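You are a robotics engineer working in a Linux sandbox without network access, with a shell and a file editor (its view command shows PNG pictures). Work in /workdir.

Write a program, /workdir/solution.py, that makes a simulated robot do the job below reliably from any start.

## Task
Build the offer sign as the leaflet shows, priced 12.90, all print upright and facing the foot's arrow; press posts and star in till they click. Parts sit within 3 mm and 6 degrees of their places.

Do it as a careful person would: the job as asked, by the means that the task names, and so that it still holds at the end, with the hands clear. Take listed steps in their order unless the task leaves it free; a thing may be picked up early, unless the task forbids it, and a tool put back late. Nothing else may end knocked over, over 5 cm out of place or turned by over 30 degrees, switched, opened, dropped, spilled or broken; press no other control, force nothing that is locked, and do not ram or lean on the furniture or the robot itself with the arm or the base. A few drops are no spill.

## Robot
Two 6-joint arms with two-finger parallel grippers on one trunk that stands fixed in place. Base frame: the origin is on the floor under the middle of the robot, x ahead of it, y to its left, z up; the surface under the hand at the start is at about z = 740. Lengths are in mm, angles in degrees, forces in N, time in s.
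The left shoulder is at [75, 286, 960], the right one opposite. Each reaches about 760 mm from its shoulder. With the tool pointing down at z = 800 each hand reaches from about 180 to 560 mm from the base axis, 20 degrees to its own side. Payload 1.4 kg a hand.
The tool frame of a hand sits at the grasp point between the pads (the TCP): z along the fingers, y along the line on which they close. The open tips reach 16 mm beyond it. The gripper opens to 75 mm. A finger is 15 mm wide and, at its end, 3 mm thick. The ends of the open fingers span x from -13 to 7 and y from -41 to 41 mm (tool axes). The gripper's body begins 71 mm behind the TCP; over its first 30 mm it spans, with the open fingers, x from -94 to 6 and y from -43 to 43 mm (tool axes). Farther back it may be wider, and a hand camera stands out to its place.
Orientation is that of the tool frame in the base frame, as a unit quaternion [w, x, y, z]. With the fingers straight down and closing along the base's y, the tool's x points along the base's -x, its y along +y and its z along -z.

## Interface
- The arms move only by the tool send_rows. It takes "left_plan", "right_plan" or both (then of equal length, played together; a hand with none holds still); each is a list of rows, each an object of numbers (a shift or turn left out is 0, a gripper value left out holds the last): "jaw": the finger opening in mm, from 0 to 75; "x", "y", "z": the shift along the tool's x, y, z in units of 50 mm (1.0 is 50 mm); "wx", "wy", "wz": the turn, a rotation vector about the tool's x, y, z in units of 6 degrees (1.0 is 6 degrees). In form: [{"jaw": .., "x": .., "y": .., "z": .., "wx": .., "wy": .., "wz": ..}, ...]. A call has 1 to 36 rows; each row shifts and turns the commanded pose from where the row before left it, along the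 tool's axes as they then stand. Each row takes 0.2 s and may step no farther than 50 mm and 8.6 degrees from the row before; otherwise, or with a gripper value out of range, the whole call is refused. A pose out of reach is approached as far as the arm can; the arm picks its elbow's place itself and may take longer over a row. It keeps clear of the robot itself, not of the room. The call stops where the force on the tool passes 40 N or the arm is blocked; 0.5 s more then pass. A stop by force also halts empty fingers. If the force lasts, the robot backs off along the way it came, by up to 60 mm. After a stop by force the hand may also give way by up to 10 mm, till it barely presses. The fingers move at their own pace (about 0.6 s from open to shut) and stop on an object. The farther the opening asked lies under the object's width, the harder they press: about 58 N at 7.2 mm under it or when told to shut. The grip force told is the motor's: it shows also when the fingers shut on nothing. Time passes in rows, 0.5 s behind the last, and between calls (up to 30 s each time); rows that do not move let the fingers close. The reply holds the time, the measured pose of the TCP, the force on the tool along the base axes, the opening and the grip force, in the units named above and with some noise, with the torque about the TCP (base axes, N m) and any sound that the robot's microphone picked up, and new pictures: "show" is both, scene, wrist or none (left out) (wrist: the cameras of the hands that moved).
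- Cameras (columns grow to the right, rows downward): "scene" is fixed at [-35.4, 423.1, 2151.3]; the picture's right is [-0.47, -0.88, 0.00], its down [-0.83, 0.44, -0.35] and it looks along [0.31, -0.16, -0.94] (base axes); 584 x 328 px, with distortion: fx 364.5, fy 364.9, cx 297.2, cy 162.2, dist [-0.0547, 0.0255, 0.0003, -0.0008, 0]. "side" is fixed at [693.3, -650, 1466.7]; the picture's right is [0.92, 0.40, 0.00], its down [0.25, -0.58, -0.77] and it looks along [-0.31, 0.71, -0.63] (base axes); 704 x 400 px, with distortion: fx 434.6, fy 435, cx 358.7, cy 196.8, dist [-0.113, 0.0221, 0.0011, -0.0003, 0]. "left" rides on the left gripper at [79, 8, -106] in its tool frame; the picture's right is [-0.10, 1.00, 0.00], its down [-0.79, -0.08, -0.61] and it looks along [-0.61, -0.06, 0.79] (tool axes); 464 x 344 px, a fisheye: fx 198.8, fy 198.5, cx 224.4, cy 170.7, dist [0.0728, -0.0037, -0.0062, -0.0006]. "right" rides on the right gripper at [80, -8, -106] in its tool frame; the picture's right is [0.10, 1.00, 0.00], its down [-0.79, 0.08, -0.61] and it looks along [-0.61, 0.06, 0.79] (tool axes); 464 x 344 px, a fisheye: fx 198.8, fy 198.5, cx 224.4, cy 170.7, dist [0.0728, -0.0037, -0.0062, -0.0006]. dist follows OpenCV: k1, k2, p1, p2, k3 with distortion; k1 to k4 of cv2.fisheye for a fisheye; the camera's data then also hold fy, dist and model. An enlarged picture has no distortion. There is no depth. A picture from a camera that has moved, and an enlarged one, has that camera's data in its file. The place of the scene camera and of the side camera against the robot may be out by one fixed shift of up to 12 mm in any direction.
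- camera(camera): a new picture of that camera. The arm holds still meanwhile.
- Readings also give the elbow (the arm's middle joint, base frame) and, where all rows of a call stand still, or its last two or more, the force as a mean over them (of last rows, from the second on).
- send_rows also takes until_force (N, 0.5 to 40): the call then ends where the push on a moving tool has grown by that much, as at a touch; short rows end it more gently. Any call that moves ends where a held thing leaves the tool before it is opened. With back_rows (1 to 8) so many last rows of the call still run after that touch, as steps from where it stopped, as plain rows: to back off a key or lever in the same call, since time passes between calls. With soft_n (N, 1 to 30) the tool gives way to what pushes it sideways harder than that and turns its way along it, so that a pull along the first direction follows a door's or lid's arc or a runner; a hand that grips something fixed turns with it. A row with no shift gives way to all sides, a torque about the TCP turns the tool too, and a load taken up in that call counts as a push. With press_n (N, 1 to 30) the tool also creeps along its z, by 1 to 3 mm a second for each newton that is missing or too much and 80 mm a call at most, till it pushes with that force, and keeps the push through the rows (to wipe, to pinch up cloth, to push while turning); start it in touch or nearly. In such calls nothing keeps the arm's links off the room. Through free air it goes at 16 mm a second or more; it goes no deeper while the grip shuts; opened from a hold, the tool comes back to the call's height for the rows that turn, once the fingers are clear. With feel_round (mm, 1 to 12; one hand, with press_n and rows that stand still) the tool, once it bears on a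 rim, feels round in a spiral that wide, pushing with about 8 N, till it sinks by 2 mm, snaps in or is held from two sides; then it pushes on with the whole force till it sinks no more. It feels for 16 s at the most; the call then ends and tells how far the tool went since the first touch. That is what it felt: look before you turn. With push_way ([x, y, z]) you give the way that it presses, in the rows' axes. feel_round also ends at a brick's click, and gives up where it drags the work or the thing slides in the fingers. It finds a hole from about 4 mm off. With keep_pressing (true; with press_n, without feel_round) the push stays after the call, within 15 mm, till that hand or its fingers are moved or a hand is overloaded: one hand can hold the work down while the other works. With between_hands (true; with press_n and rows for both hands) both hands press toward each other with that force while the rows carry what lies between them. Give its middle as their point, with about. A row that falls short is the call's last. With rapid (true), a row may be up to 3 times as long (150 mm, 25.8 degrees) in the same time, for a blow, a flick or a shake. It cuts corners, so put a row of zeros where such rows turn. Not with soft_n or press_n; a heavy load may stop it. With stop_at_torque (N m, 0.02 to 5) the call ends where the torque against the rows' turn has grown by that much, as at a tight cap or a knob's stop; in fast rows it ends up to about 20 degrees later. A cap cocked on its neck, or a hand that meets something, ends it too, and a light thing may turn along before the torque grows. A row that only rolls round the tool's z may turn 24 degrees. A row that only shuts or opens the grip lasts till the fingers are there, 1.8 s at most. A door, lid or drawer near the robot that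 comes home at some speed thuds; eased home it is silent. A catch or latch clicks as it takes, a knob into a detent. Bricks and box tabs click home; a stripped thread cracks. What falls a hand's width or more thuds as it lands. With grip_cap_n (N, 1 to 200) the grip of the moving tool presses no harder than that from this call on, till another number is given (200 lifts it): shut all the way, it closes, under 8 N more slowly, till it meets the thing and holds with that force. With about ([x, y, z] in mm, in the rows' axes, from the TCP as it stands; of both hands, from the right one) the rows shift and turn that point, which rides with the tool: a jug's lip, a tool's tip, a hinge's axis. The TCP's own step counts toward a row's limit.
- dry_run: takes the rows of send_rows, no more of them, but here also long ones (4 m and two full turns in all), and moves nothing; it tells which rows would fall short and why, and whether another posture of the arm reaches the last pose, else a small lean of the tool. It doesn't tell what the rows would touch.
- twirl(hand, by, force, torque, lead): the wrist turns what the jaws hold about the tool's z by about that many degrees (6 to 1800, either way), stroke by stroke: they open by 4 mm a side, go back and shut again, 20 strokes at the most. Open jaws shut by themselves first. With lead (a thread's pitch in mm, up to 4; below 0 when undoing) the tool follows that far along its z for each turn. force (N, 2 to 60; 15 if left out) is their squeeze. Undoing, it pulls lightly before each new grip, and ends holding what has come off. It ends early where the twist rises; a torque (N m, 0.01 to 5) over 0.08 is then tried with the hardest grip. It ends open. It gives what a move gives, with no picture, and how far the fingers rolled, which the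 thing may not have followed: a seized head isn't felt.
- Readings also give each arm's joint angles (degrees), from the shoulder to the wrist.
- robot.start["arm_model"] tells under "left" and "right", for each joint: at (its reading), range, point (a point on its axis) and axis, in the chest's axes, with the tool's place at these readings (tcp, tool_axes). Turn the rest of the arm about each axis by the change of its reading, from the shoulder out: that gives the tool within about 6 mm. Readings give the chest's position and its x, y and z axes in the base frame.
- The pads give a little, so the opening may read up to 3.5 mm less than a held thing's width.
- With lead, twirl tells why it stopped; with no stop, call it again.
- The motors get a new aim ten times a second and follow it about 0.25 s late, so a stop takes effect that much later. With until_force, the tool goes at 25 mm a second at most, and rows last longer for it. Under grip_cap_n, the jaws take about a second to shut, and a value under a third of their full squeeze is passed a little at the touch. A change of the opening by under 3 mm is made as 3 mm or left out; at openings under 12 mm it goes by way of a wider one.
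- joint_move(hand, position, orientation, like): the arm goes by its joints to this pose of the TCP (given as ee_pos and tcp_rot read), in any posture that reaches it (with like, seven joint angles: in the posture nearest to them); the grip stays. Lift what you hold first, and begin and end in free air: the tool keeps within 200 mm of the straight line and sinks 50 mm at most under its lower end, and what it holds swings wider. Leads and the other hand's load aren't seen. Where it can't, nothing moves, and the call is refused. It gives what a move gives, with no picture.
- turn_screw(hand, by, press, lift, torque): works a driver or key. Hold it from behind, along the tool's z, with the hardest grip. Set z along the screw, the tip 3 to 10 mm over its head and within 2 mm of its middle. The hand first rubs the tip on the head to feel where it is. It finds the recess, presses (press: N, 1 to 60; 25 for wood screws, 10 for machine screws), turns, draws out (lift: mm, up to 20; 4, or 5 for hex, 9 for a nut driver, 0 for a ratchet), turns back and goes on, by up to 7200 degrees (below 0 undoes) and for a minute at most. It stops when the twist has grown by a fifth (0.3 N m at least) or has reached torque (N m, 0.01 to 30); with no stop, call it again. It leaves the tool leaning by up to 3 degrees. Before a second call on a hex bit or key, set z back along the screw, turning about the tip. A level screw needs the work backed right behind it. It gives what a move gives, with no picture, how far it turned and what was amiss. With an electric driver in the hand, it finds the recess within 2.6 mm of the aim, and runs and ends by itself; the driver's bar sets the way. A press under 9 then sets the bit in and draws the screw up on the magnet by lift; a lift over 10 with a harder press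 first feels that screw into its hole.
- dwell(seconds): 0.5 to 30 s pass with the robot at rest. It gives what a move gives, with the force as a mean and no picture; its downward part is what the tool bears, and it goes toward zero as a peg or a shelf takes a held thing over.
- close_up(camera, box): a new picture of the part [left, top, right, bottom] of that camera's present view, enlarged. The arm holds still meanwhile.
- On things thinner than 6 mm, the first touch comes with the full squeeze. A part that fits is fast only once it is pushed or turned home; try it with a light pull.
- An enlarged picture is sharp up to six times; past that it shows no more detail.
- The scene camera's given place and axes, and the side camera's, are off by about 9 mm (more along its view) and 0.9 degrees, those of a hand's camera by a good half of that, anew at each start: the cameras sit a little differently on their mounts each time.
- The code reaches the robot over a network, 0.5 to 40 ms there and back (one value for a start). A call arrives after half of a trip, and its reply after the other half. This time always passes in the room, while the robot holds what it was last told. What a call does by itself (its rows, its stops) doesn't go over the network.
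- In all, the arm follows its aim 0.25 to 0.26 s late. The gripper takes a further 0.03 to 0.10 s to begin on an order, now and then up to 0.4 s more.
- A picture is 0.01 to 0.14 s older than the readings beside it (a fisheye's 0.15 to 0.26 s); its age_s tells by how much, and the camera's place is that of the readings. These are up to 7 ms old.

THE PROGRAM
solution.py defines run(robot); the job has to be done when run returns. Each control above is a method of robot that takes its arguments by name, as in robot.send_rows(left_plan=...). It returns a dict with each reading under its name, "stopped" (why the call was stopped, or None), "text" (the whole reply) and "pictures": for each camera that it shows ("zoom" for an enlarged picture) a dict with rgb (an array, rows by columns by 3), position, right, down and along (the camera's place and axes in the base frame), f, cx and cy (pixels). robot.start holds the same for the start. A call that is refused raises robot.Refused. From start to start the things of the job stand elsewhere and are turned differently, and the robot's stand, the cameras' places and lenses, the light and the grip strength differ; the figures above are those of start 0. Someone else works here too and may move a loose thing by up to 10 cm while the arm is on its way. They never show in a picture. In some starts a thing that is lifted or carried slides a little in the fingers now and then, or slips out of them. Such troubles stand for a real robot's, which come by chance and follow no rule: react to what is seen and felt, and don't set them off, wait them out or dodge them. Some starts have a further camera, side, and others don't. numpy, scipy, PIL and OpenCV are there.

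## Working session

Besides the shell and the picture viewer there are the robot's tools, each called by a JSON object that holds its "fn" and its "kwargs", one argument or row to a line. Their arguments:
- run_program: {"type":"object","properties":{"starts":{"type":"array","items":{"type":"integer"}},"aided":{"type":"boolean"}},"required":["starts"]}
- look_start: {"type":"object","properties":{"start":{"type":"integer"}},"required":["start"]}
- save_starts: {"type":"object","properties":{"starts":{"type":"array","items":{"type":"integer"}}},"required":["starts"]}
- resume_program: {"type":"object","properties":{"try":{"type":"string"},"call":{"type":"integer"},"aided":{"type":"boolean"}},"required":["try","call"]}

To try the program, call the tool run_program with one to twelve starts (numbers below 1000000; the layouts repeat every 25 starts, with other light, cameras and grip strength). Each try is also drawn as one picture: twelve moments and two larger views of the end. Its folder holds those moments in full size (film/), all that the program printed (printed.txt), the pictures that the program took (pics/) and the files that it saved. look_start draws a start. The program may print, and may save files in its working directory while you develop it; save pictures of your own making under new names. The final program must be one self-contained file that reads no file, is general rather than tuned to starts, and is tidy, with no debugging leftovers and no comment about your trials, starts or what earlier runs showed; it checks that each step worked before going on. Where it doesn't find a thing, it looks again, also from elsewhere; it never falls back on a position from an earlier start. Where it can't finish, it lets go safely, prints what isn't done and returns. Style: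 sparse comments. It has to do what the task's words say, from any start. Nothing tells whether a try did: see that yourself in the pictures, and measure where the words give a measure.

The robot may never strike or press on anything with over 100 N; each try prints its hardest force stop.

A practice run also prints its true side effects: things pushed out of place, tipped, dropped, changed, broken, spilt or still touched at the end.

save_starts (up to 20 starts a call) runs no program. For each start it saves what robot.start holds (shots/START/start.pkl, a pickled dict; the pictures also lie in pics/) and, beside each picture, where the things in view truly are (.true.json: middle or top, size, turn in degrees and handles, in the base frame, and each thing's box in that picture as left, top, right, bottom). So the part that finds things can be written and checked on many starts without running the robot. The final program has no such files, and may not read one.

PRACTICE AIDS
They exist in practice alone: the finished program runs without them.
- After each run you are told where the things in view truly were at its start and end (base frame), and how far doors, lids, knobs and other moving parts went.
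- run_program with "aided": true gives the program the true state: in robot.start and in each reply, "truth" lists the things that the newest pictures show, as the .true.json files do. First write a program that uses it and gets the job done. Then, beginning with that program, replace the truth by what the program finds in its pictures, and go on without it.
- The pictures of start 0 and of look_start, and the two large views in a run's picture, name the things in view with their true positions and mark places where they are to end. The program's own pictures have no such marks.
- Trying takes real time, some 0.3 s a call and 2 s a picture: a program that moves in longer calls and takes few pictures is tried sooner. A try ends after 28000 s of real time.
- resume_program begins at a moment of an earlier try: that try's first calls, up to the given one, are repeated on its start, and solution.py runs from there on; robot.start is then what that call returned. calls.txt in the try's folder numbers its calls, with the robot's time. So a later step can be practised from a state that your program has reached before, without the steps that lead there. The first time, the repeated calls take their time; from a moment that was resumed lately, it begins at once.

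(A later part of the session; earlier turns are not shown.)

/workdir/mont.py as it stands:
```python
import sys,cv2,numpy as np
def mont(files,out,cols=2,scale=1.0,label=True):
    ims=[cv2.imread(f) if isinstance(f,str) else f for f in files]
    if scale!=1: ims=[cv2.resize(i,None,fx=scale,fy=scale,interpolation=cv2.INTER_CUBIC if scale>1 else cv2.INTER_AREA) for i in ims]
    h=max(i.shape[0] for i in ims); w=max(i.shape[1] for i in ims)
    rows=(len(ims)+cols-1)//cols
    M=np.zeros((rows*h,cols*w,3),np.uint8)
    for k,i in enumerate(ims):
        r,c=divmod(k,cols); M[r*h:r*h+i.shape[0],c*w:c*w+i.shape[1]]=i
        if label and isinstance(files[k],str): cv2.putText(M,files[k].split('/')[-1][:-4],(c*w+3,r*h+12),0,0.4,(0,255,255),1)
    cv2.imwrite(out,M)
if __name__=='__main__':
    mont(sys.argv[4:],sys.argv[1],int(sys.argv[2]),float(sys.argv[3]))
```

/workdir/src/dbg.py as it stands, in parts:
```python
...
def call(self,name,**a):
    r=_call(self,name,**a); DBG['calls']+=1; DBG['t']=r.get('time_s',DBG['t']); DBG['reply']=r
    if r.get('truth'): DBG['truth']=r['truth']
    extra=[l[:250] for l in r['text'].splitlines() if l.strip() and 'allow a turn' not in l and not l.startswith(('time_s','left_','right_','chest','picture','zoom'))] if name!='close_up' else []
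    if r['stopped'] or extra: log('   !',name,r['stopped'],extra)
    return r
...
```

View /workdir/runs/035_start9/film.png

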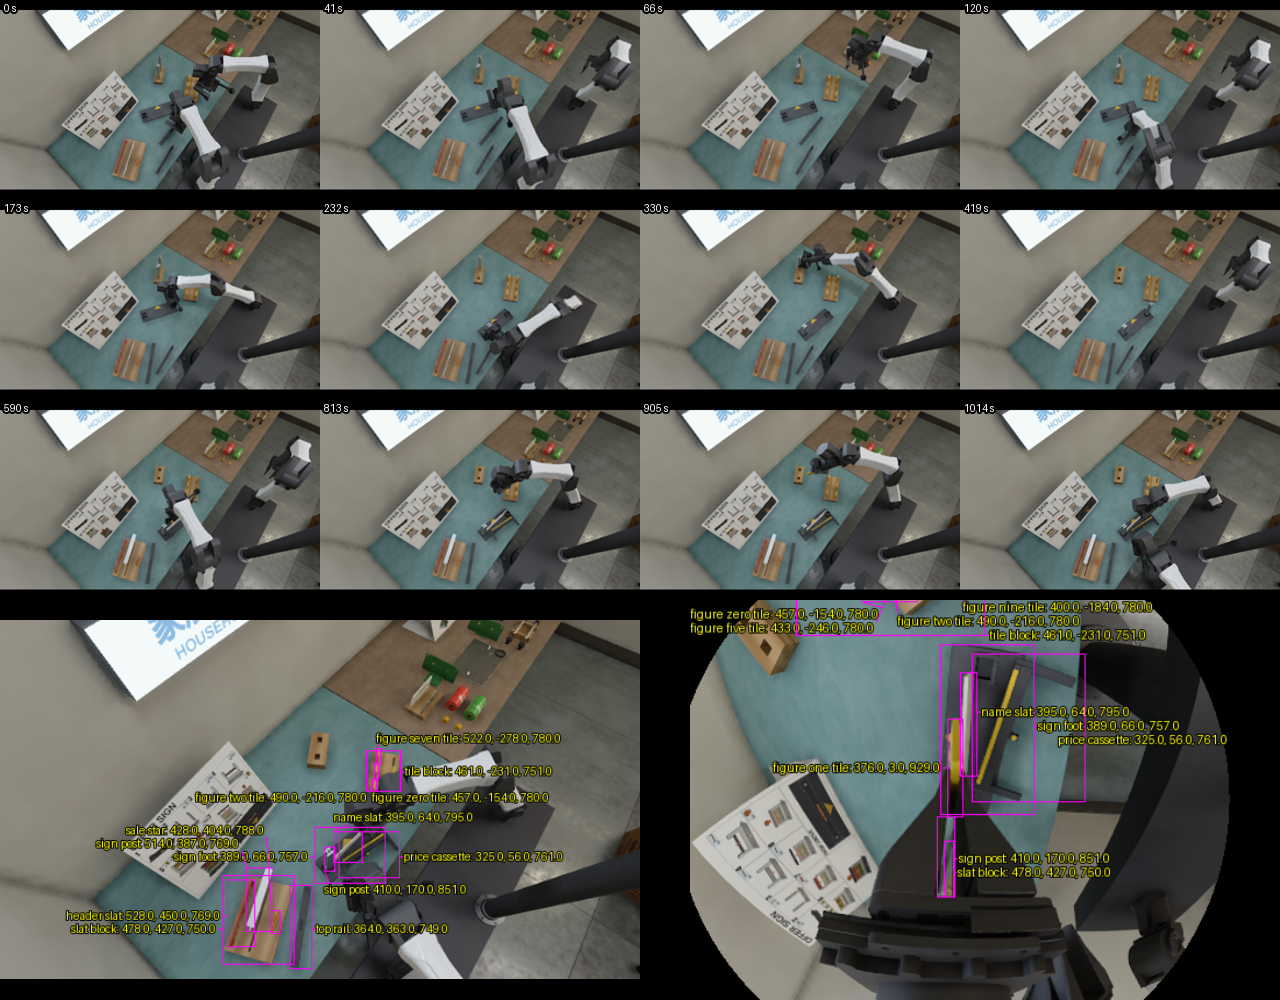

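```bash
cd /workdir; sed -i 's/; s\/ hand \\\[.\*\/\//; s\/\\] hand \\[.*\/]\//' lg.sh; cat lg.sh; W=170 ./lg.sh 035_start1 '.' | sed -n '/== post/,$p' | head -42
```

```text
#!/bin/bash
# lg.sh RUN [pattern]
grep -E "${2:-==|hover [0-9]|guide|seated \[|click|TROUBLE|!}" runs/$1/log.txt | sed 's/^\[\([0-9]*\) [0-9]*s\]/\1/; s/  */ /g; s/\[ /[/g; s/\] hand \[.*/]/; s/\. \]/]/g' | cut -c1-${W:-140}
89 == post right m20 x0 z120 yaw90 p82 r0 s0 [1. 1.]
96 fit#26 near d3.4 postb 82/79 post 76/76 post 77/68
98 fit#27 close d4.1 post 96/96
102 grasp miss [1.1 -0.5 0.7 -0.1 -0.1 -0.1]
103 shut 23.6 [1.6 -0.1 0.7 -0. -0. 0]
105 lifted 23.6
106 fit#28 held d4.6 post 88/59 post 84/74
106 guesses [102.1 99. 113. 120.7 130.6 137.6]
106 in hand [-0.4 -3.2 -33.8 -1.8 -0.2 0.1]
107 lifted 23.6
108 fit#29 held d0.7 post 89/39
108 guesses [160. 172.7 189.6 215.8 226.7 250.3]
108 in hand [-0.1 -6. -74.1 -2.6 -0.2 0.1]
109 lifted 23.6
110 fit#30 held d3.7 postb 78/78 post 75/43
110 in hand [-0.3 -5.4 -73.1 -2.7 -0.2 0.2]
110 TROUBLE the post does not come up
128 fit#31 stock d2.9 leaf 73/71 foot 75/75 slatb 62/56 names 74/45 heads 43/43 star 33/33 tileb 10/10 tile 18/18 tile 1/1 tile 0/0 tile 1/1 tile 2/2 tile 2/2 postb 88/88
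128 fit#34 search d2.6 leaf 73/70 foot 75/75 slatb 63/57 names 74/45 heads 44/44 star 33/33 postb 88/88 post 12/12 post 56/56 top 76/76 pricc 65/45 tileb 24/14 tile 33/33
128 stock [('tile block', False, array([-79.9, -7.7, -9.6]))]
128 == post right m22 x0 z120 yaw90 p82 r0 s0 [-1. 1.]
135 fit#37 hover d3.9 leaf 30/30 slatb 79/79 names 59/59 heads 37/37 post 46/31 foot 82/80 top 67/67 tileb 46/33 tile 31/31 tile 25/25 tile 33/33 tile 38/38 tile 37/37
135 in hand [-0.7 0.8 -73.6 -0.1 -0.1 0.1]
141 fit#39 mouth d4.3 foot 85/80 post 5/5 top 71/71 tileb 18/18
141 fit#41 mouth d3.3 foot 86/81 post 10/10 tileb 54/54
141 TROUBLE the post is not where it was
154 fit#43 stock d1.9 leaf 74/71 foot 77/77 slatb 62/56 names 74/44 heads 43/43 star 34/34 postb 88/88 post 9/9 post 59/59 top 75/75 pricc 65/42 tileb 23/12 tile 37/36 ti
154 fit#46 search d1.7 leaf 75/71 foot 77/77 slatb 63/57 names 74/44 heads 43/43 star 34/34 postb 88/88 post 9/9 post 59/59 top 75/75 pricc 65/42 tileb 40/36 tile 27/27 t
154 stock [('tile block', False, array([3.6, -2. , -0.5]))]
154 == post right m22 x0 z120 yaw90 p82 r0 s0 [-1. 1.]
161 fit#49 hover d3.4 leaf 29/28 slatb 77/77 names 62/62 heads 60/60 post 48/32 foot 91/91 postb 60/60 top 72/72 tileb 66/66 tile 17/17 tile 21/21 tile 36/36 tile 33/33 t
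161 in hand [-0.9 1.4 -81.2 0.3 0.1 -0.1]
170 fit#51 mouth d3.3 foot 90/90 post 4/4 top 74/74
170 fit#53 mouth d1.7 foot 92/92 post 6/6 top 76/76
170 TROUBLE the post is not where it was
183 fit#55 stock d1.4 leaf 75/73 foot 77/77 slatb 63/57 names 76/48 heads 42/42 star 31/31 postb 88/88 post 15/15 post 59/59 top 75/75 pricc 65/42 tileb 41/37 tile 25/25 
183 == post right m22 x0 z120 yaw90 p82 r0 s0 [-1. 1.]
190 fit#58 hover d2.8 leaf 29/29 slatb 79/79 names 33/33 post 56/46 foot 73/65 postb 67/67 top 56/56 tileb 63/62 tile 20/20 tile 33/33 tile 37/37 tile 36/36
190 in hand [-0.7 1.8 -74.4 0.5 0. -0.1]
199 fit#60 mouth d3.1 foot 87/86 post 5/5 tileb 41/38
199 fit#62 mouth d2.2 foot 89/89 post 7/7 top 70/70
199 TROUBLE the post is not where it was
```

```bash
cd /workdir; python3 mont.py v/m.png 3 0.75 runs/035_start1/o_*_close_*.jpg runs/035_start1/o_02[89]_*.jpg runs/035_start1/o_030_*.jpg runs/035_start1/o_03[67]_*.jpg; ls runs/035_start1/o_*_close_*.jpg;  cat src/c_fit.py
```

```text
runs/035_start1/o_019_close_right.jpg
runs/035_start1/o_024_close_left.jpg
runs/035_start1/o_027_close_right.jpg
# ---------------------------------------------------------------- fitting shapes to pictures

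COLOURS = [None, 'dark', 'yellow', 'red', 'orange', 'white', 'wood']


def ramp(v, lo, hi):
    return np.clip((v - lo) / (hi - lo), 0, 1)


def colour_masks(rgb):
    """How much each pixel looks like each colour, judged against the teal of the table."""
    smooth = cv2.GaussianBlur(rgb.astype(np.float32), (0, 0), 0.8)
    red, green, blue = np.log(smooth + 10).transpose(2, 0, 1)
    a, b, v = red - green, blue - green, smooth.max(2)
    teal = (a < -0.11) & (a > -0.5) & (np.abs(b) < 0.15) & (v > 55)
    if teal.mean() > 0.04:
        a, b, v = a - np.median(a[teal]) - 0.22, b - np.median(b[teal]) + 0.02, v / np.median(v[teal])
    else:
        v = v / 140
    strong = ramp(-b, 0.45, 0.65)
    return {'table': ramp(-a, 0.11, 0.16) * ramp(b, -0.2, -0.12) * ramp(v, 0.35, 0.5),
            'dark': ramp(-v, -0.85, -0.68) * ramp(b, -0.25, -0.15) * np.maximum(ramp(a, -0.18, -0.12), ramp(-v, -0.5, -0.35)),
            'yellow': strong * ramp(-a, -0.42, -0.3),
            'orange': strong * ramp(a, 0.28, 0.38) * (1 - ramp(a, 0.65, 0.8) * ramp(b, -0.9, -0.7)),
            'red': ramp(a, 0.35, 0.55) * ramp(b, -0.8, -0.6),
            'wood': ramp(a, 0.06, 0.12) * ramp(-a, -0.42, -0.32) * ramp(-b, 0.12, 0.19) * ramp(b, -0.7, -0.55),
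            'white': ramp(a, -0.13, -0.06) * ramp(-a, -0.18, -0.11) * ramp(b, -0.25, -0.17) * ramp(v, 0.6, 0.8)}


class View:
    """An enlarged (pinhole) picture and the frame of the camera that took it."""

    def __init__(self, picture, camera):
        self.rgb, self.camera = np.ascontiguousarray(picture['rgb']), camera
        self.f, self.centre = picture['f'], np.array([picture['cx'], picture['cy']]) - 0.5
        self.size = np.array(self.rgb.shape[1::-1])
        smooth = cv2.GaussianBlur(self.rgb.astype(np.float32), (0, 0), 0.8)
        self.tone = 60 * np.log(smooth + 25)
        self.masks = {}

    def project(self, P):
        d = apply(inv(self.camera.pose), P)
        return d[..., :2] / np.maximum(d[..., 2:], 1e-3) * self.f + self.centre, d[..., 2]

    def rays(self, uv):
        d = np.c_[(uv - self.centre) / self.f, np.ones(len(uv))] @ self.camera.pose[:3, :3].T
        return d / np.linalg.norm(d, axis=1)[:, None]

    def inside(self, uv, margin=2):
        return np.all((uv > margin) & (uv < self.size - 1 - margin), axis=-1)

    def mask(self, colour):
        if not self.masks:
            self.masks = colour_masks(self.rgb)
        return self.masks[colour]


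def sample(image, uv):
    uv = uv.astype(np.float32)
    return cv2.remap(image, uv[..., 0], uv[..., 1], cv2.INTER_LINEAR, borderMode=cv2.BORDER_REPLICATE)


def cast(origin, rays, frames):
    """For each ray: how far it goes, and the frame's number and the colour of the solid that it meets."""
    depth, owner, colour = np.full(len(rays), np.inf), np.full(len(rays), -1), np.zeros(len(rays), int)
    for i, frame in enumerate(frames):
        M = inv(frame.pose)
        o, d = apply(M, origin), rays @ M[:3, :3].T
        for planes, corners, name in zip(frame.shape.planes, frame.shape.corners, frame.shape.colours):
            middle = corners.mean(0)
            off = middle - o
            radius2 = ((corners - middle) ** 2).sum(1).max()
            near = np.flatnonzero(off @ off - np.maximum(d @ off, 0) ** 2 < radius2)
            if not len(near):
                continue
            slope = planes[:, :3] @ d[near].T
            t = -(planes[:, :3] @ o + planes[:, 3])[:, None] / np.where(np.abs(slope) < 1e-9, 1e-9, slope)
            enter, leave = np.where(slope < 0, t, -np.inf).max(0), np.where(slope >= 0, t, np.inf).min(0)
            hit = (enter < leave - 0.05) & (enter > 0) & (enter < depth[near])
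            depth[near[hit]], owner[near[hit]], colour[near[hit]] = enter[hit], i, COLOURS.index(name)
    return depth, owner, colour


class Edges:
    """Points on the visible edges of some frames in one view, with the picture's profile across each."""

    def __init__(self, view, targets, scene, free, gap):
        self.view = view
        eye = view.camera.pose[:3, 3]
        P, D, who, axis = [], [], [], []
        for i, frame in enumerate(targets):
            ends = apply(frame.pose, frame.shape.edges)
            uv, z = view.project(ends)
            length = np.linalg.norm(ends[:, 1] - ends[:, 0], axis=1)
            pixels = np.where(z.min(1) > 20, np.linalg.norm(uv[:, 1] - uv[:, 0], axis=1), length * view.f / 80)
            count = np.where(pixels > 4, np.clip(np.maximum(pixels / gap, np.minimum(pixels / 5, 4)), 1, 300), 0).astype(int)
            k = np.repeat(np.arange(len(ends)), count)
            t = (np.arange(len(k)) - np.repeat(np.cumsum(count) - count, count) + 0.5) / count[k]
            margin = np.minimum(0.3, 2.5 / np.maximum(pixels[k], 1))
            along = ends[k, 1] - ends[k, 0]
            P.append(ends[k, 0] + (margin + t * (1 - 2 * margin))[:, None] * along)
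            D.append(along / length[k, None])
            who.append(np.full(len(k), i))
            axis.append(np.abs(along @ frame.pose[:3, :3]).argmax(1))
        P, D, who, axis = map(np.concatenate, (P, D, who, axis))
        uv, z = view.project(P)
        keep = (z > 20) & view.inside(uv, 4)
        P, D, who, axis, uv = P[keep], D[keep], who[keep], axis[keep], uv[keep]
        tangent = view.project(P + 0.1 * D)[0] - uv
        tangent /= np.linalg.norm(tangent, axis=1)[:, None] + 1e-12
        normal = tangent[:, ::-1] * [1, -1]
        rays = view.rays(np.r_[uv, uv - 2 * normal, uv + 2 * normal])
        depth, owner, colour = [a.reshape(3, -1) for a in cast(eye, rays, scene)]
        distance = np.linalg.norm(P - eye, axis=1)
        own = owner == np.array([scene.index(f) for f in targets])[who]
        keep = (depth[0] > distance - 0.7) & np.all(own[1:] | (depth[1:] > distance - 6), axis=0)
        self.P, self.who, self.uv, self.normal, self.tangent = P[keep], who[keep], uv[keep], normal[keep], tangent[keep]
        self.sides = np.where(own[1:], colour[1:], 0)[:, keep]
        self.outside, self.axis = ~own[1:, keep], axis[keep]
        self.blur = np.clip(0.35 * view.f / distance[keep], 1, 2.2)  # close up, rounded edges show
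        self.J = self.jacobian(targets, free)

    def jacobian(self, targets, free):
        C = self.view.camera.pose
        d = apply(inv(C), self.P)
        g = np.c_[self.normal, -(self.normal * d[:, :2]).sum(1) / d[:, 2]] * self.view.f / d[:, 2:] @ C[:3, :3].T
        J = np.zeros((len(g), 6 * len(free)))
        for k, frame in enumerate(free):
            sign = np.array([frame in t.chain() for t in targets], float)[self.who] - (frame in self.view.camera.chain())
            M = frame.pose
            J[:, 6 * k:6 * k + 6] = sign[:, None] * np.c_[g @ M[:3, :3], cross(self.P - M[:3, 3], g) @ M[:3, :3] * DEG]
        return J

    def profile(self, reach):
        """How much each pixel across each point looks like that edge (0 to 1), and the raw contrast there."""
        offsets = np.arange(-reach - 3, reach + 4)
        uv = self.uv[:, None] + offsets[None, :, None] * self.normal[:, None]
        rows = [sample(self.view.tone, uv + t * self.tangent[:, None]) for t in (-2.5, 0, 2.5)]
        mean = sum(rows) / 3
        across = np.linalg.norm(mean[:, 4:-2] - mean[:, 2:-4], axis=2) / 2
        askew = np.linalg.norm(rows[2] - rows[0], axis=2)[:, 3:-3] / 5
        peak = (across >= maximum_filter1d(across, 3, axis=1)) & self.view.inside(uv[:, 3:-3], 1)
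        contrast = np.maximum(across - 1.5 * askew, 0)
        score = peak * contrast ** 2 / (contrast ** 2 + 2.5)
        for index in np.unique(self.sides[self.sides > 0]):
            match = sample(self.view.mask(COLOURS[index]), uv)
            for side, (here, there) in enumerate([(match[:, 1:-5], match[:, 5:-1]), (match[:, 5:-1], match[:, 1:-5])]):
                rows = self.sides[side] == index
                score[rows] *= 0.25 + 0.75 * here[rows]
                rows &= self.outside[1 - side]
                score[rows] *= 1 - 0.4 * there[rows]
        return score, across


class Belief:
    """The joint uncertainty of all frames: a shift and a turn for each, in its own axes."""

    def __init__(self):
        self.frames, self.cov = [], np.zeros((0, 0))

    def slots(self, frames):
        return np.concatenate([6 * self.frames.index(f) + np.arange(6) for f in frames])

    def loosen(self, frame, sigmas, keep=1.0, pivot=(0, 0, 0)):
        if frame not in self.frames:
            self.frames.append(frame)
            self.cov = np.pad(self.cov, (0, 6))
        k = self.slots([frame])
        self.cov[k] *= keep
        self.cov[:, k] *= keep
        modes = np.diag(np.array(sigmas, float))
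        modes[:3, 3:] = cross(np.array(pivot, float), modes[3:, 3:] * DEG).T
        self.cov[np.ix_(k, k)] += modes @ modes.T


class Fit:
    """Moves the frames, within their uncertainty, until the targets' edges lie on the pictures' edges."""

    def __init__(self, belief, jobs, scene, tries=300):
        self.belief, self.jobs, self.scene = belief, jobs, scene
        involved = [f for view, targets in jobs for t in [view.camera, *targets] for f in t.chain()]
        self.free = [f for f in belief.frames if f in involved]
        k = belief.slots(self.free)
        variance, axes = np.linalg.eigh(belief.cov[np.ix_(k, k)])
        sigma, axes = np.sqrt(variance[variance > 1e-6]), axes[:, variance > 1e-6]
        self.root, self.gain = axes * sigma, belief.cov[:, k] @ axes / sigma
        self.means, self.state = [f.local for f in belief.frames], np.zeros(len(sigma))
        if tries:
            self.search(tries)
        for width in (2.5, 1.5, 1.0):
            self.refine(width)

    def collect(self, gap):
        self.sets = [Edges(view, targets, self.scene, self.free, gap) for view, targets in self.jobs]
        self.targets = [targets[i] for e, (_, targets) in zip(self.sets, self.jobs) for i in e.who]
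        return np.concatenate([e.J for e in self.sets]) @ self.root

    def profiles(self, reach):
        return [np.concatenate(a) for a in zip(*[e.profile(reach) for e in self.sets if len(e.P)])]

    def move(self, state):
        self.state = state
        for frame, mean, d in zip(self.belief.frames, self.means, (self.gain @ state).reshape(-1, 6)):
            frame.local = mean @ nudge(d)

    def undo(self):
        self.move(0 * self.state)

    def accept(self):
        self.belief.cov = self.belief.cov - self.gain @ (np.eye(len(self.state)) - self.cov) @ self.gain.T

    def search(self, tries):
        J = self.collect(13)
        if len(J) < 6:
            return
        effect, axes = np.linalg.eigh(J.T @ J)
        axes = axes[:, effect >= min(1.0, effect[-1])]
        J = (J @ axes).astype(np.float32)
        reach = int(np.clip(3 * np.percentile(np.linalg.norm(J, axis=1), 85) + 4, 8, 90))
        score = self.profiles(reach)[0]
        x = np.arange(-reach, reach + 1, dtype=np.float32)
        H = np.random.default_rng(0).normal(size=(tries, J.shape[1])) * np.linspace(0, 1.7, tries)[:, None] ** 0.5

        def cells():
            return np.arange(len(J)) * len(x) + np.clip(np.rint(H.astype(np.float32) @ J.T), -reach, reach).astype(int) + reach

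        for width, share in ((reach / 6, 1), (reach / 10, 1), (3, 0.3), (2, 0.3), (1.3, 1)):
            width = max(width, 1.3)
            kernel = np.exp(-0.5 * ((x[:, None] - x) / width) ** 2)
            mass = (score @ kernel).astype(np.float32)
            pull = (((score * x) @ kernel - mass * x) / (mass + 0.3)).astype(np.float32).ravel()
            gain = np.linalg.inv(J.T @ J * (0.125 / width ** 2) + np.eye(J.shape[1]))
            for _ in range(5):
                H = H + (pull[cells()] @ J * (0.25 / width ** 2) - H) @ gain
            merit = np.minimum(mass, 1).ravel()[cells()].sum(1) - 0.7 * (H * H).sum(1)
            H = H[np.argsort(-merit)[:max(1, int(len(H) * share))]]
        self.move(axes @ H[0])

    def refine(self, width, reach=8):
        J = self.collect(8)
        self.cov, self.weights = np.eye(len(self.state)), np.zeros(len(J))
        if not len(J):
            return
        score, across = self.profiles(reach)
        left, right = np.roll(across, 1, axis=1), np.roll(across, -1, axis=1)
        x = np.arange(-reach, reach + 1) + np.clip((right - left) / (2 * (2 * across - left - right) + 1e-9), -0.5, 0.5)
        rows, d, blur = np.arange(len(J)), np.zeros(J.shape[1]), np.concatenate([e.blur for e in self.sets])
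        for _ in range(6):
            miss = x - (J @ d)[:, None]
            likely = score * np.exp(-0.5 * (miss / (width * blur[:, None])) ** 2)
            best = likely.argmax(1)
            self.weights = likely[rows, best]
            weighted = J.T * self.weights * 0.5 / blur ** 2
            self.cov = np.linalg.inv(weighted @ J + np.eye(len(d)))
            d = d + self.cov @ (weighted @ miss[rows, best] - self.state - d)
        self.move(self.state + d)

    def share(self, frames):
        return np.array([t in frames for t in self.targets], bool)

    def support(self, *frames):
        """The share of these frames' edge points that the pictures bear out; next to none if few are in view."""
        w = self.weights[self.share(frames)]
        return float(w.sum() / (len(w) + 4))

    def weakest(self, *frames):
        """The same for the edges along each axis, the least; a thing slid along one axis still fits that one."""
        axis = np.concatenate([e.axis for e in self.sets])
        groups = [self.weights[self.share(frames) & (axis == k)] for k in range(3)]
        return min([self.support(*frames)] + [(w.sum() + 4) / (len(w) + 4) for w in groups])

    def evidence(self, *frames):
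        return float(np.sum(self.weights[self.share(frames)] - 0.3))
```

View /workdir/v/m.png

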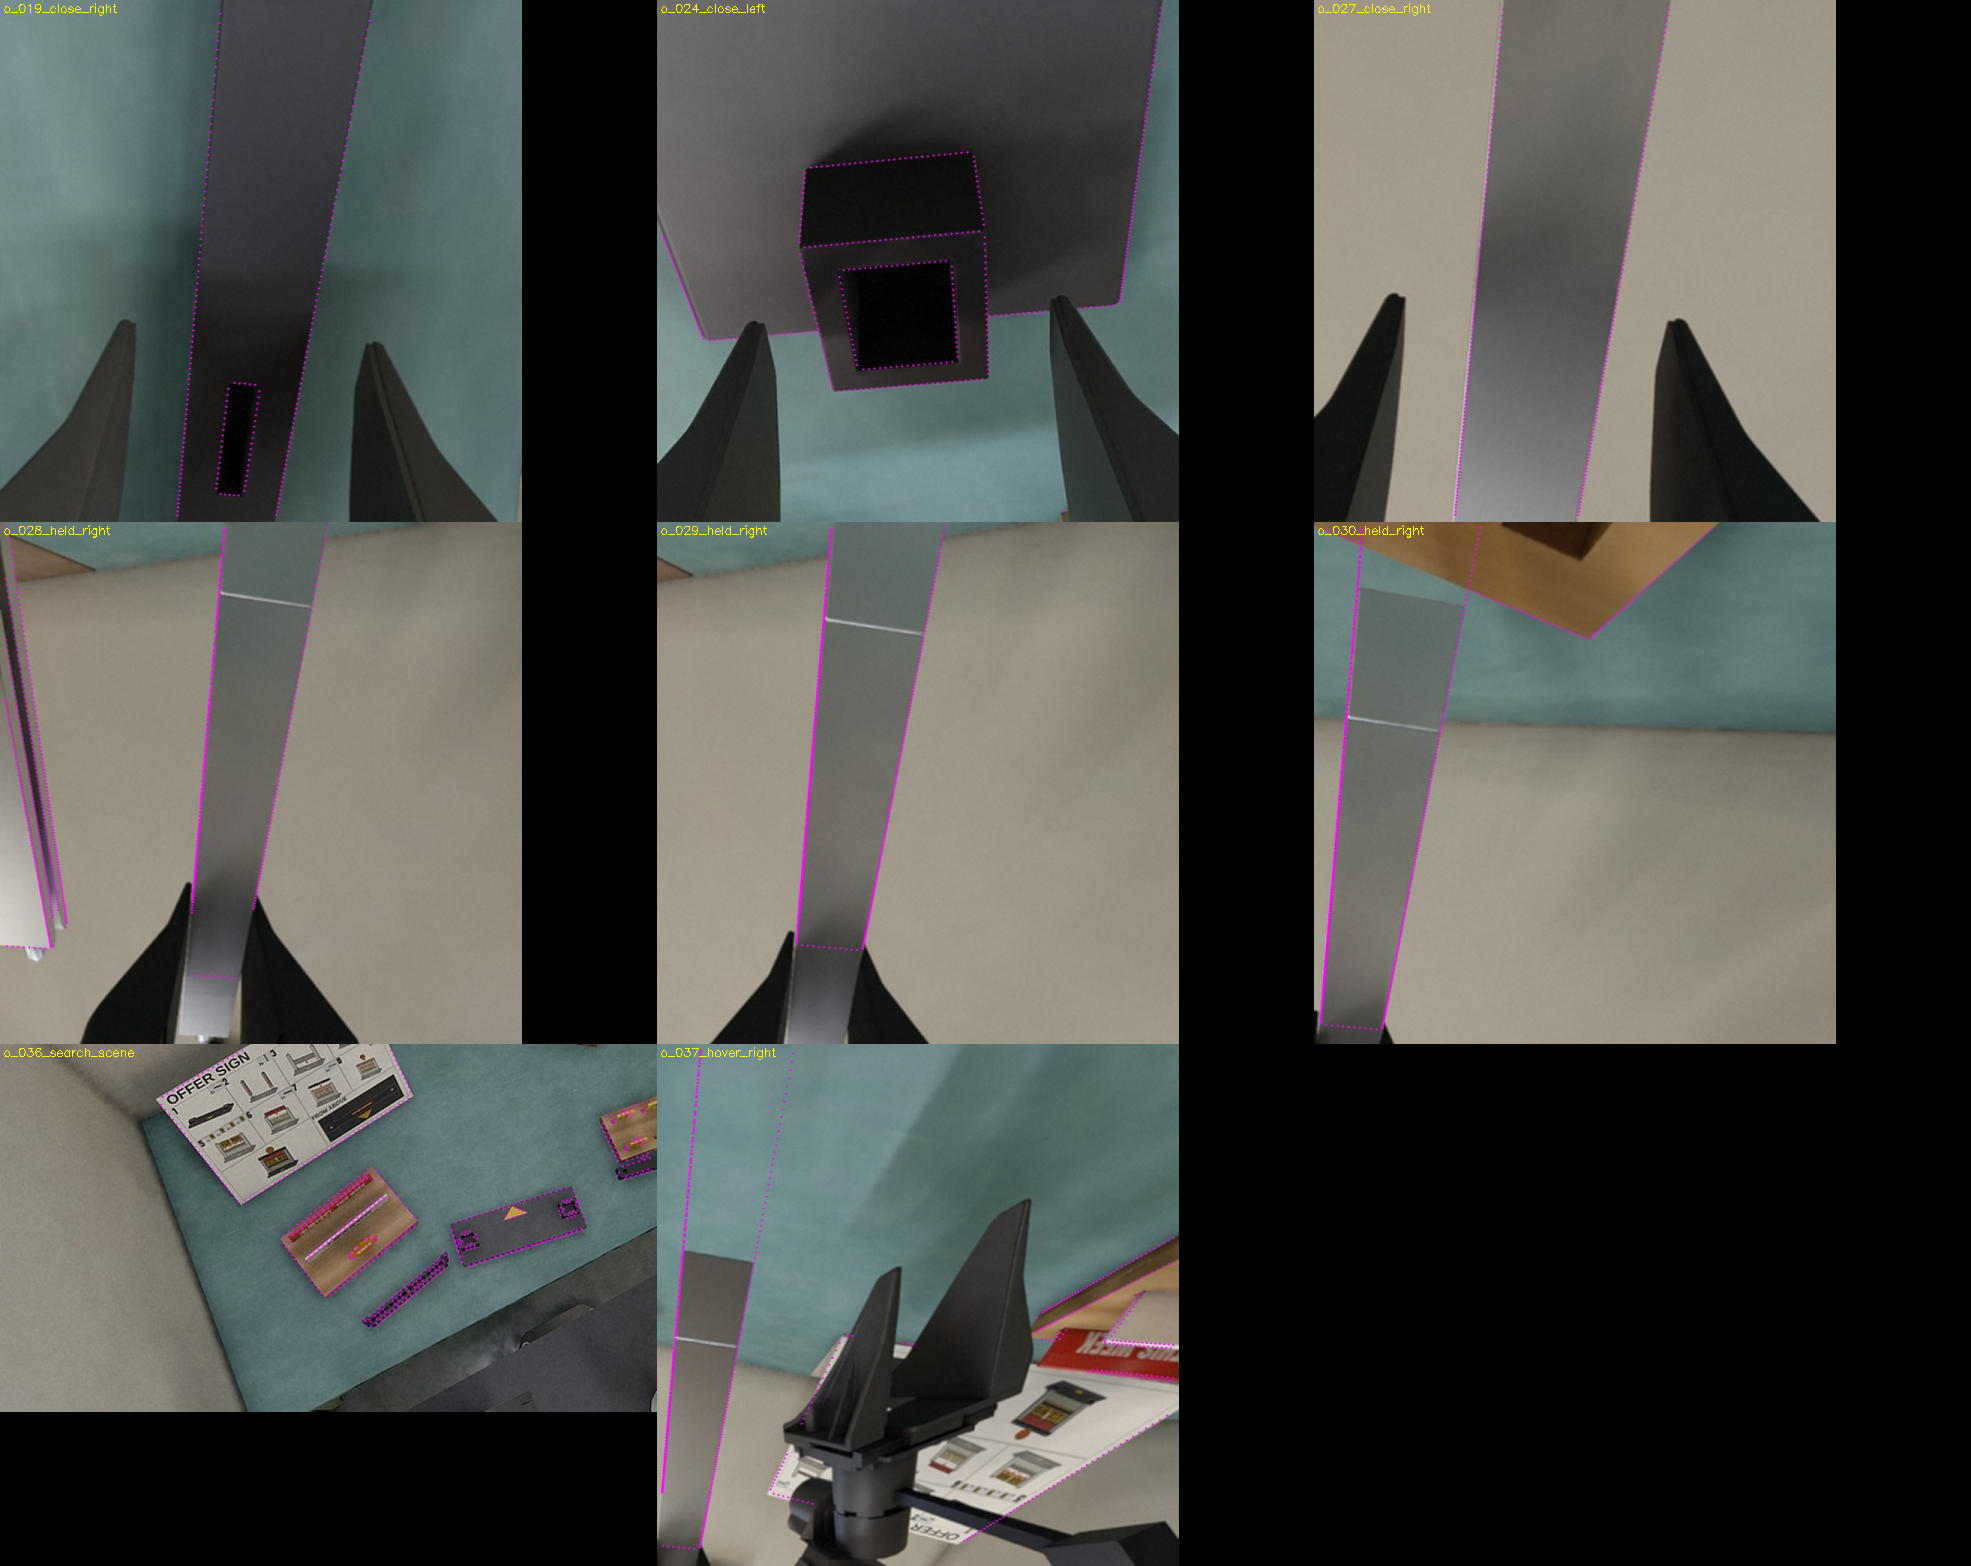

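```bash
cd /workdir; ls runs/035_start1/film; python3 mont.py v/m.png 3 0.85 $(ls runs/035_start1/film/*.png | sed -n 3,8p); W=150 ./lg.sh 035_start3 '==|foot goal|rail to|stroke|drag|in hand|seated \[|press|TROUBLE|!|stock \[|lifted' | sed -n 1,62p
```

```text
00_0s.png
01_28s.png
02_47s.png
03_70s.png
04_90s.png
05_133s.png
06_159s.png
07_214s.png
08_254s.png
09_331s.png
10_394s.png
11_496s.png
45 foot goal [365. 85. -80.]
45 stroke left 27 27 foot w1.09
56 drag [370.2 78.4 -75.8] [365. 85. -80.] tilt 2.0 z 743.2 [0.9 -0.4 -0.5]
60 drag [368.1 81.6 -77.1] [365. 85. -80.] tilt 1.1 z 741.4 [-2.8 1.5 0.2]
66 foot goal None
66 == post right m22 x0 z95 yaw90 p58 r0 s0 [1. 1.]
79 lifted 23.5
80 in hand [0.1 -0.7 1.1 -0.7 -0.1 -0]
86 in hand [0. -0.2 0.7 -0.6 -0. -0.1]
106 press 8 [0. 2.4 1.9 7.4 -2.1 0] 0
107 press 13 [0. 3.9 3.1 12.1 -3.3 -0] 0
113 seated [-0.1 0.9 0.8 -0.1 -0.1 -0.2]
113 == post left m24 x0 z145 yaw-0 p15 r0 s0 [1. 1.]
114 TROUBLE the right arm found no free way
126 == post left m24 x0 z145 yaw-0 p15 r0 s0 [1. 1.]
138 press 8 [0. 2.5 1.6 0.9 -0.1 -0] 0
139 press 13 [0. 4.1 2.5 1.5 -0.2 0] 0
140 ! send_rows None ['heard: snap']
140 press 17 [0. 5.3 3.3 2.1 -0.2 -0] 1
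146 seated [-0. 0. -0. -0.1 -0.1 0]
146 == post right m20 x0 z70 yaw90 p70 r0 s0 [-1. 1.]
161 lifted 23.5
162 in hand [0.1 -7.4 -22.3 -1.4 0. 0]
163 lifted 23.5
164 in hand [0.1 -7.2 -21.4 -1.2 0. 0.1]
170 in hand [-0.1 -6.9 -23.8 -0.7 0.1 0.1]
193 press 8 [0. 3. 1.9 6.2 -3.2 0] 1
194 press 13 [0. 5. 3.2 10.2 -5.1 -0] 1
195 ! send_rows stopped in row 4 (right hand): the arm was blocked; the commanded pose is now the measured one ['stops so far: 1', 'stopped in row 4 (
195 TROUBLE the right arm was stopped: stopped in row 4 (right hand): the arm was blocked; the commanded pose is now the measured one
196 ! send_rows None ['stops so far: 1']
197 ! send_rows None ['stops so far: 1']
198 ! joint_move None ['stops so far: 1']
199 ! send_rows None ['stops so far: 1']
200 ! send_rows None ['stops so far: 1']
201 ! send_rows None ['stops so far: 1']
202 ! send_rows None ['stops so far: 1']
203 ! send_rows None ['stops so far: 1']
204 ! send_rows None ["right hand out of reach, approached as far as the arm can: row 6 (row 6: the arm would meet the robot's body; short by 5.0 mm a
205 ! joint_move None ['stops so far: 1']
206 ! send_rows None ["right hand out of reach, approached as far as the arm can: row 1 (row 1: the arm would meet the robot's body; short by 3.0 mm a
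207 ! joint_move None ['stops so far: 1']
208 ! send_rows None ['stops so far: 1']
209 ! send_rows None ['stops so far: 1']
210 ! send_rows None ['stops so far: 1']
211 ! send_rows None ['stops so far: 1']
212 ! send_rows None ['stops so far: 1']
213 ! joint_move None ['stops so far: 1']
214 ! send_rows None ['stops so far: 1']
215 ! joint_move None ['stops so far: 1']
216 ! send_rows None ['stops so far: 1']
217 ! send_rows None ['stops so far: 1']
220 == post left m25 x0 z145 yaw90 p0 r0 s0 [1. 1.]
221 ! joint_move None ['stops so far: 1']
222 ! send_rows None ['stops so far: 1']
224 ! send_rows None ['stops so far: 1']
226 ! send_rows None ['stops so far: 1']
227 ! send_rows None ['stops so far: 1']
228 ! send_rows None ['stops so far: 1']
229 ! send_rows None ['stops so far: 1']
230 ! send_rows None ['stops so far: 1']
231 ! joint_move None ['stops so far: 1']
```

View /workdir/v/m.png

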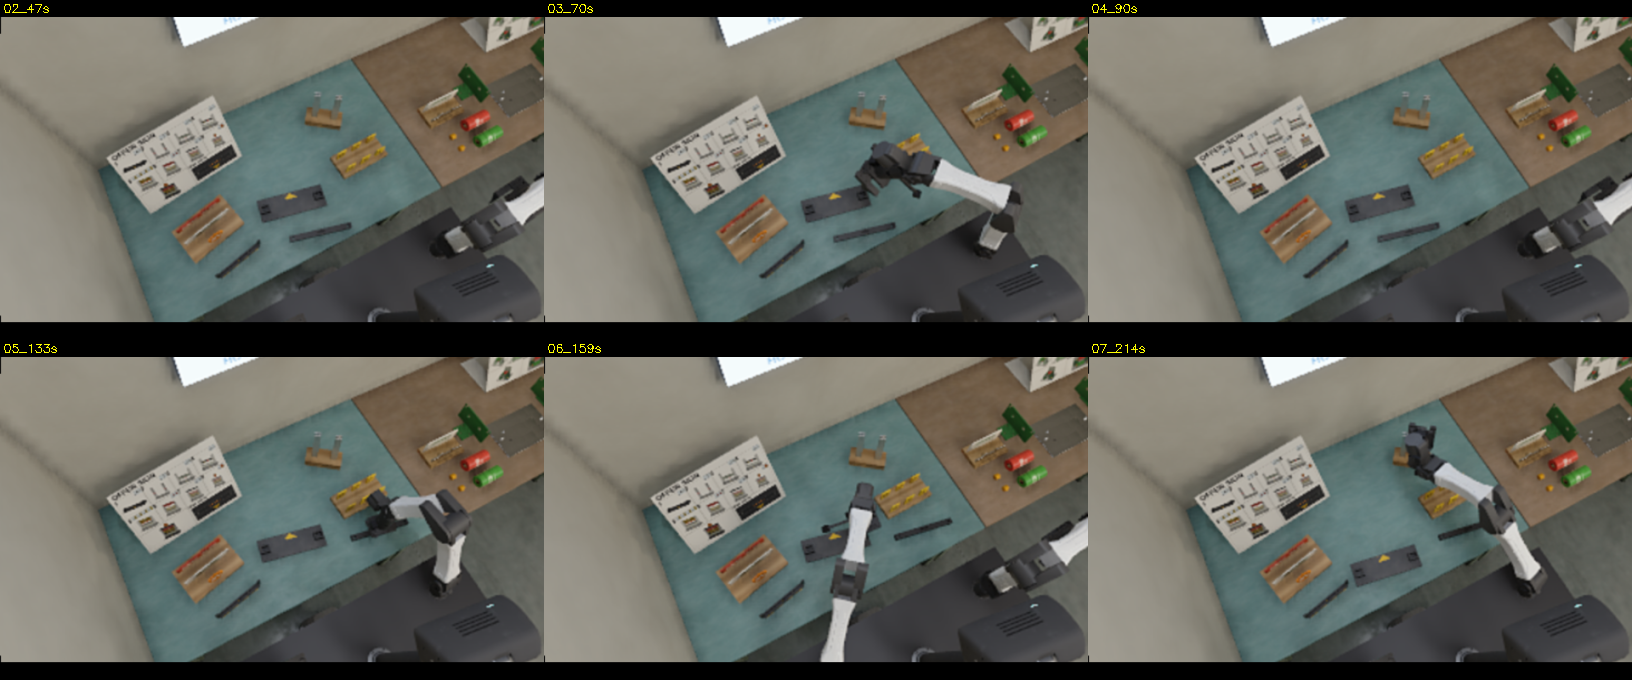

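```bash
cd /workdir; sed -i "s/'chest','picture','zoom'/'chest','picture','zoom','stops so far','stopped in'/" src/dbg.py; W=190 ./lg.sh 035_start3 '==|foot goal|rail to|stroke|drag|in hand|seated \[|press|TROUBLE|!|stock \[|lifted' | grep -v "\['stops so far: .'\]" | sed -n '/^220/,$p' | head -60
```

```text
220 == post left m25 x0 z145 yaw90 p0 r0 s0 [1. 1.]
235 press 8 [0. 1.6 1.2 -1.6 -1. 0] 1
236 press 13 [0. 2.6 1.9 -2.5 -1.5 -0] 1
237 ! send_rows None ['heard: snap', 'stops so far: 1']
237 press 17 [0. 3.4 2.5 -3.4 -2. -0] 2
243 seated [0. -0. -0. -0. -0. -0.]
243 == name slat left m15 x-40 z32 yaw-0 p0 r0 s36 [-1. 0.]
248 ! send_rows stopped in row 5 (left hand): the held thing left the tool; the commanded pose is now the measured one ['stops so far: 1', 'stopped in row 5 (left hand): the held thing left 
248 TROUBLE the left arm was stopped: stopped in row 5 (left hand): the held thing left the tool; the commanded pose is now the measured one
259 == name slat left m16 x-40 z32 yaw-0 p0 r0 s36 [-1. 0.]
270 lifted 4.2
271 in hand [-0.9 -0. -1.3 0.1 0.7 0.1]
277 in hand [-0.8 0.2 -0.6 0.3 0.6 0.1]
290 seated [0. 0.2 0.9 0.4 0.2 0.1]
290 == price cassette left m21 x-30 z14 yaw-0 p10 r0 s18 [-1. 0.]
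303 lifted 17.4
304 in hand [0.2 -0.1 -0.7 0.1 0.7 -0.1]
310 in hand [0.1 -0.2 0.4 0. 0.2 -0.1]
323 seated [-0.2 0.6 -1.7 -0.6 -0.2 -0.4]
323 == tile right m21 x7 z58 yaw180 p25 r0 s0 [-1. -1.]
335 lifted 4.0
336 in hand [-2.8 0. 2.2 0.1 -0.4 0.1]
342 in hand [-1.8 -0.2 3.3 -0.1 0.2 -0]
378 seated [-0.3 0.2 1.6 -0.3 -0.3 0.1]
378 == tile right m23 x-7 z59 yaw180 p12 r0 s0 [1. -1.]
390 lifted 4.0
391 in hand [-2.2 -0.1 -0.3 -0. 0.3 0.1]
397 in hand [-0.9 -0.2 1.3 -0.1 0.2 -0.1]
432 seated [0.3 -0.2 1.4 0.8 0.7 0.1]
432 == tile right m22 x7 z59 yaw180 p12 r0 s0 [1. -1.]
444 lifted 4.0
445 in hand [-1.7 -0.1 -1. 0. -1. 0.1]
451 in hand [-0.9 -0.1 -1.1 0.1 -0.2 0.1]
485 seated [-0.3 -0.2 2.3 2.6 -0.4 0.1]
485 == tile left m26 x7 z58 yaw-0 p0 r0 s0 [1. 1.]
493 TROUBLE the tile is not where it was
504 == tile left m26 x7 z58 yaw-0 p0 r0 s0 [1. 1.]
509 TROUBLE the tile is not where it was
519 == tile left m26 x7 z58 yaw-0 p0 r0 s0 [1. 1.]
524 TROUBLE the tile is not where it was
534 == tile left m26 x7 z58 yaw-0 p0 r0 s0 [1. 1.]
539 TROUBLE the tile is not where it was
549 == tile left m26 x7 z58 yaw-0 p0 r0 s0 [1. 1.]
554 TROUBLE the tile is not where it was
564 == tile left m26 x7 z58 yaw-0 p0 r0 s0 [1. 1.]
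569 TROUBLE the tile is not where it was
```

```bash
cd /workdir; W=190 ./lg.sh 035_start3 '.' | sed -n '/^432 == tile/,/^493 TRO/p' | cut -c1-150; ls runs/035_start3/o_* | sed -n '/seated/p' | tail -3;  grep -n "fit#" runs/035_start3/log.txt | grep "^[0-9]*:\[49" | cut -c1-150
```

```text
432 == tile right m22 x7 z59 yaw180 p12 r0 s0 [1. -1.]
433 ! joint_move None ['stops so far: 1']
434 ! send_rows None ['stops so far: 1']
435 ! joint_move None ['stops so far: 1']
436 ! send_rows None ['stops so far: 1']
437 fit#103 near d1.7 foot 70/70 tileb 90/90 tile 54/54 tile 60/58 tile 49/49 tile 65/65 top 80/71
438 ! send_rows None ['stops so far: 1']
439 fit#104 close d1.5 tileb 86/86 tile 53/53 tile 74/74 tile 72/72
440 ! send_rows None ['stops so far: 1']
441 ! send_rows None ['stops so far: 1']
441 grasp miss [0.7 -0.8 0.8 0.1 0. -0]
442 ! send_rows None ['stops so far: 1']
442 shut 4.2 [0.8 -0.6 0.7 0. -0.1 -0]
443 ! send_rows None ['stops so far: 1']
444 ! send_rows None ['stops so far: 1']
444 lifted 4.0
445 fit#105 held d1.5 tileb 91/87 tile 70/70 tile 72/72
445 guesses [45. 34.3]
445 in hand [-1.7 -0.1 -1. 0. -1. 0.1]
446 ! joint_move None ['stops so far: 1']
447 ! send_rows None ['stops so far: 1']
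448 ! joint_move None ['stops so far: 1']
449 ! send_rows None ['stops so far: 1']
451 fit#106 hover d4.2 foot 81/75 tile 45/45 tile 80/80 post 25/25 pricc 45/36 names 48/48 tileb 47/47 tile 52/52 tile 68/49 post 76/76
451 guesses [98.1 54.8]
451 in hand [-0.9 -0.1 -1.1 0.1 -0.2 0.1]
452 ! send_rows None ['stops so far: 1']
453 ! send_rows None ['stops so far: 1']
454 ! send_rows None ['stops so far: 1']
455 ! send_rows None ['stops so far: 1']
456 ! send_rows None ['stops so far: 1']
457 ! send_rows None ['stops so far: 1']
458 ! send_rows None ['stops so far: 1']
459 ! send_rows None ['stops so far: 1']
460 ! send_rows None ['stops so far: 1']
461 ! send_rows None ['stops so far: 1']
462 ! send_rows None ['stops so far: 1']
463 ! send_rows None ['stops so far: 1']
464 ! send_rows None ['stops so far: 1']
466 fit#108 mouth d4.5 foot 75/74 tile 69/61 tile 81/73 post 33/33 pricc 61/53 names 50/50
466 hover 20 miss 2.1 seen [-0.5 0.5 0.4] at [-3. -1.4 -16.4]
467 ! send_rows None ['stops so far: 1']
468 ! send_rows None ['stops so far: 1']
469 ! send_rows None ['stops so far: 1']
470 ! send_rows None ['stops so far: 1']
471 ! send_rows None ['stops so far: 1']
472 ! send_rows None ['stops so far: 1']
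473 ! send_rows None ['stops so far: 1']
475 fit#110 mouth d3.0 foot 75/71 tile 70/63 tile 80/69 post 40/40 pricc 62/53 names 53/53
475 hover 6 miss 1.9 seen [-0.3 0.1 0.6] at [-2.7 -2.4 -8.5]
476 ! send_rows None ['stops so far: 1']
476 guide -3 1 1 0 0 0 1.5 [-3. -3.3 0.4] [12. 3. -0.]
477 ! send_rows None ['stops so far: 1']
477 guide -6 0 1 0 1 1 2 [-0.3 -1. 4] [12.2 3.3 -0.2]
478 ! send_rows None ['stops so far: 1']
478 guide -7 0 0 0 0.8 0.8 2.5 [1.1 0.9 10.5] [-0.2 -0.2 0.1]
479 ! send_rows None ['stops so far: 1']
479 guide -16 0 0 0 0 0 3 [-0.1 -0.3 13] [-0. 0.2 -0.4]
480 ! send_rows None ['stops so far: 1']
481 ! send_rows None ['stops so far: 1']
482 ! send_rows None ['stops so far: 1']
483 ! send_rows None ['stops so far: 1']
485 fit#112 seated d4.8 foot 93/87 tile 75/58 pricc 52/50 tile 65/64
485 guesses [91.6 95.5 89.7 83. 106.4]
485 seated [-0.3 -0.2 2.3 2.6 -0.4 0.1]
485 == tile left m26 x7 z58 yaw-0 p0 r0 s0 [1. 1.]
486 ! joint_move None ['stops so far: 1']
487 ! send_rows None ['stops so far: 1']
488 ! send_rows None ['stops so far: 1']
489 ! joint_move None ['stops so far: 1']
490 ! send_rows None ['stops so far: 1']
491 fit#114 near d1.9 foot 71/67 tile 4/4 tile 64/64 tile 16/16 post 86/86 top 74/74 pricc 26/26
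492 ! send_rows None ['stops so far: 1']
493 fit#115 close d3.8 foot 68/68 tile 72/72 tile 55/55 tile 17/17 pricc 37/37
493 fit#116 close d1.7 foot 68/68 tile 75/75 tile 55/55 tile 17/17 pricc 38/38
493 TROUBLE the tile is not where it was
runs/035_start3/o_102_seated_left.jpg
runs/035_start3/o_112_seated_right.jpg
runs/035_start3/o_113_seated_left.jpg
450:[491 860s]   fit#114 near d1.9 foot 71/67 tile 4/4 tile 64/64 tile 16/16 post 86/86 top  74/74 pricc 26/26
452:[493 862s]   fit#115 close d3.8 foot 68/68 tile 72/72 tile 55/55 tile 17/17 pricc 37/37
453:[493 862s]   fit#116 close d1.7 foot 68/68 tile 75/75 tile 55/55 tile 17/17 pricc 38/38
```

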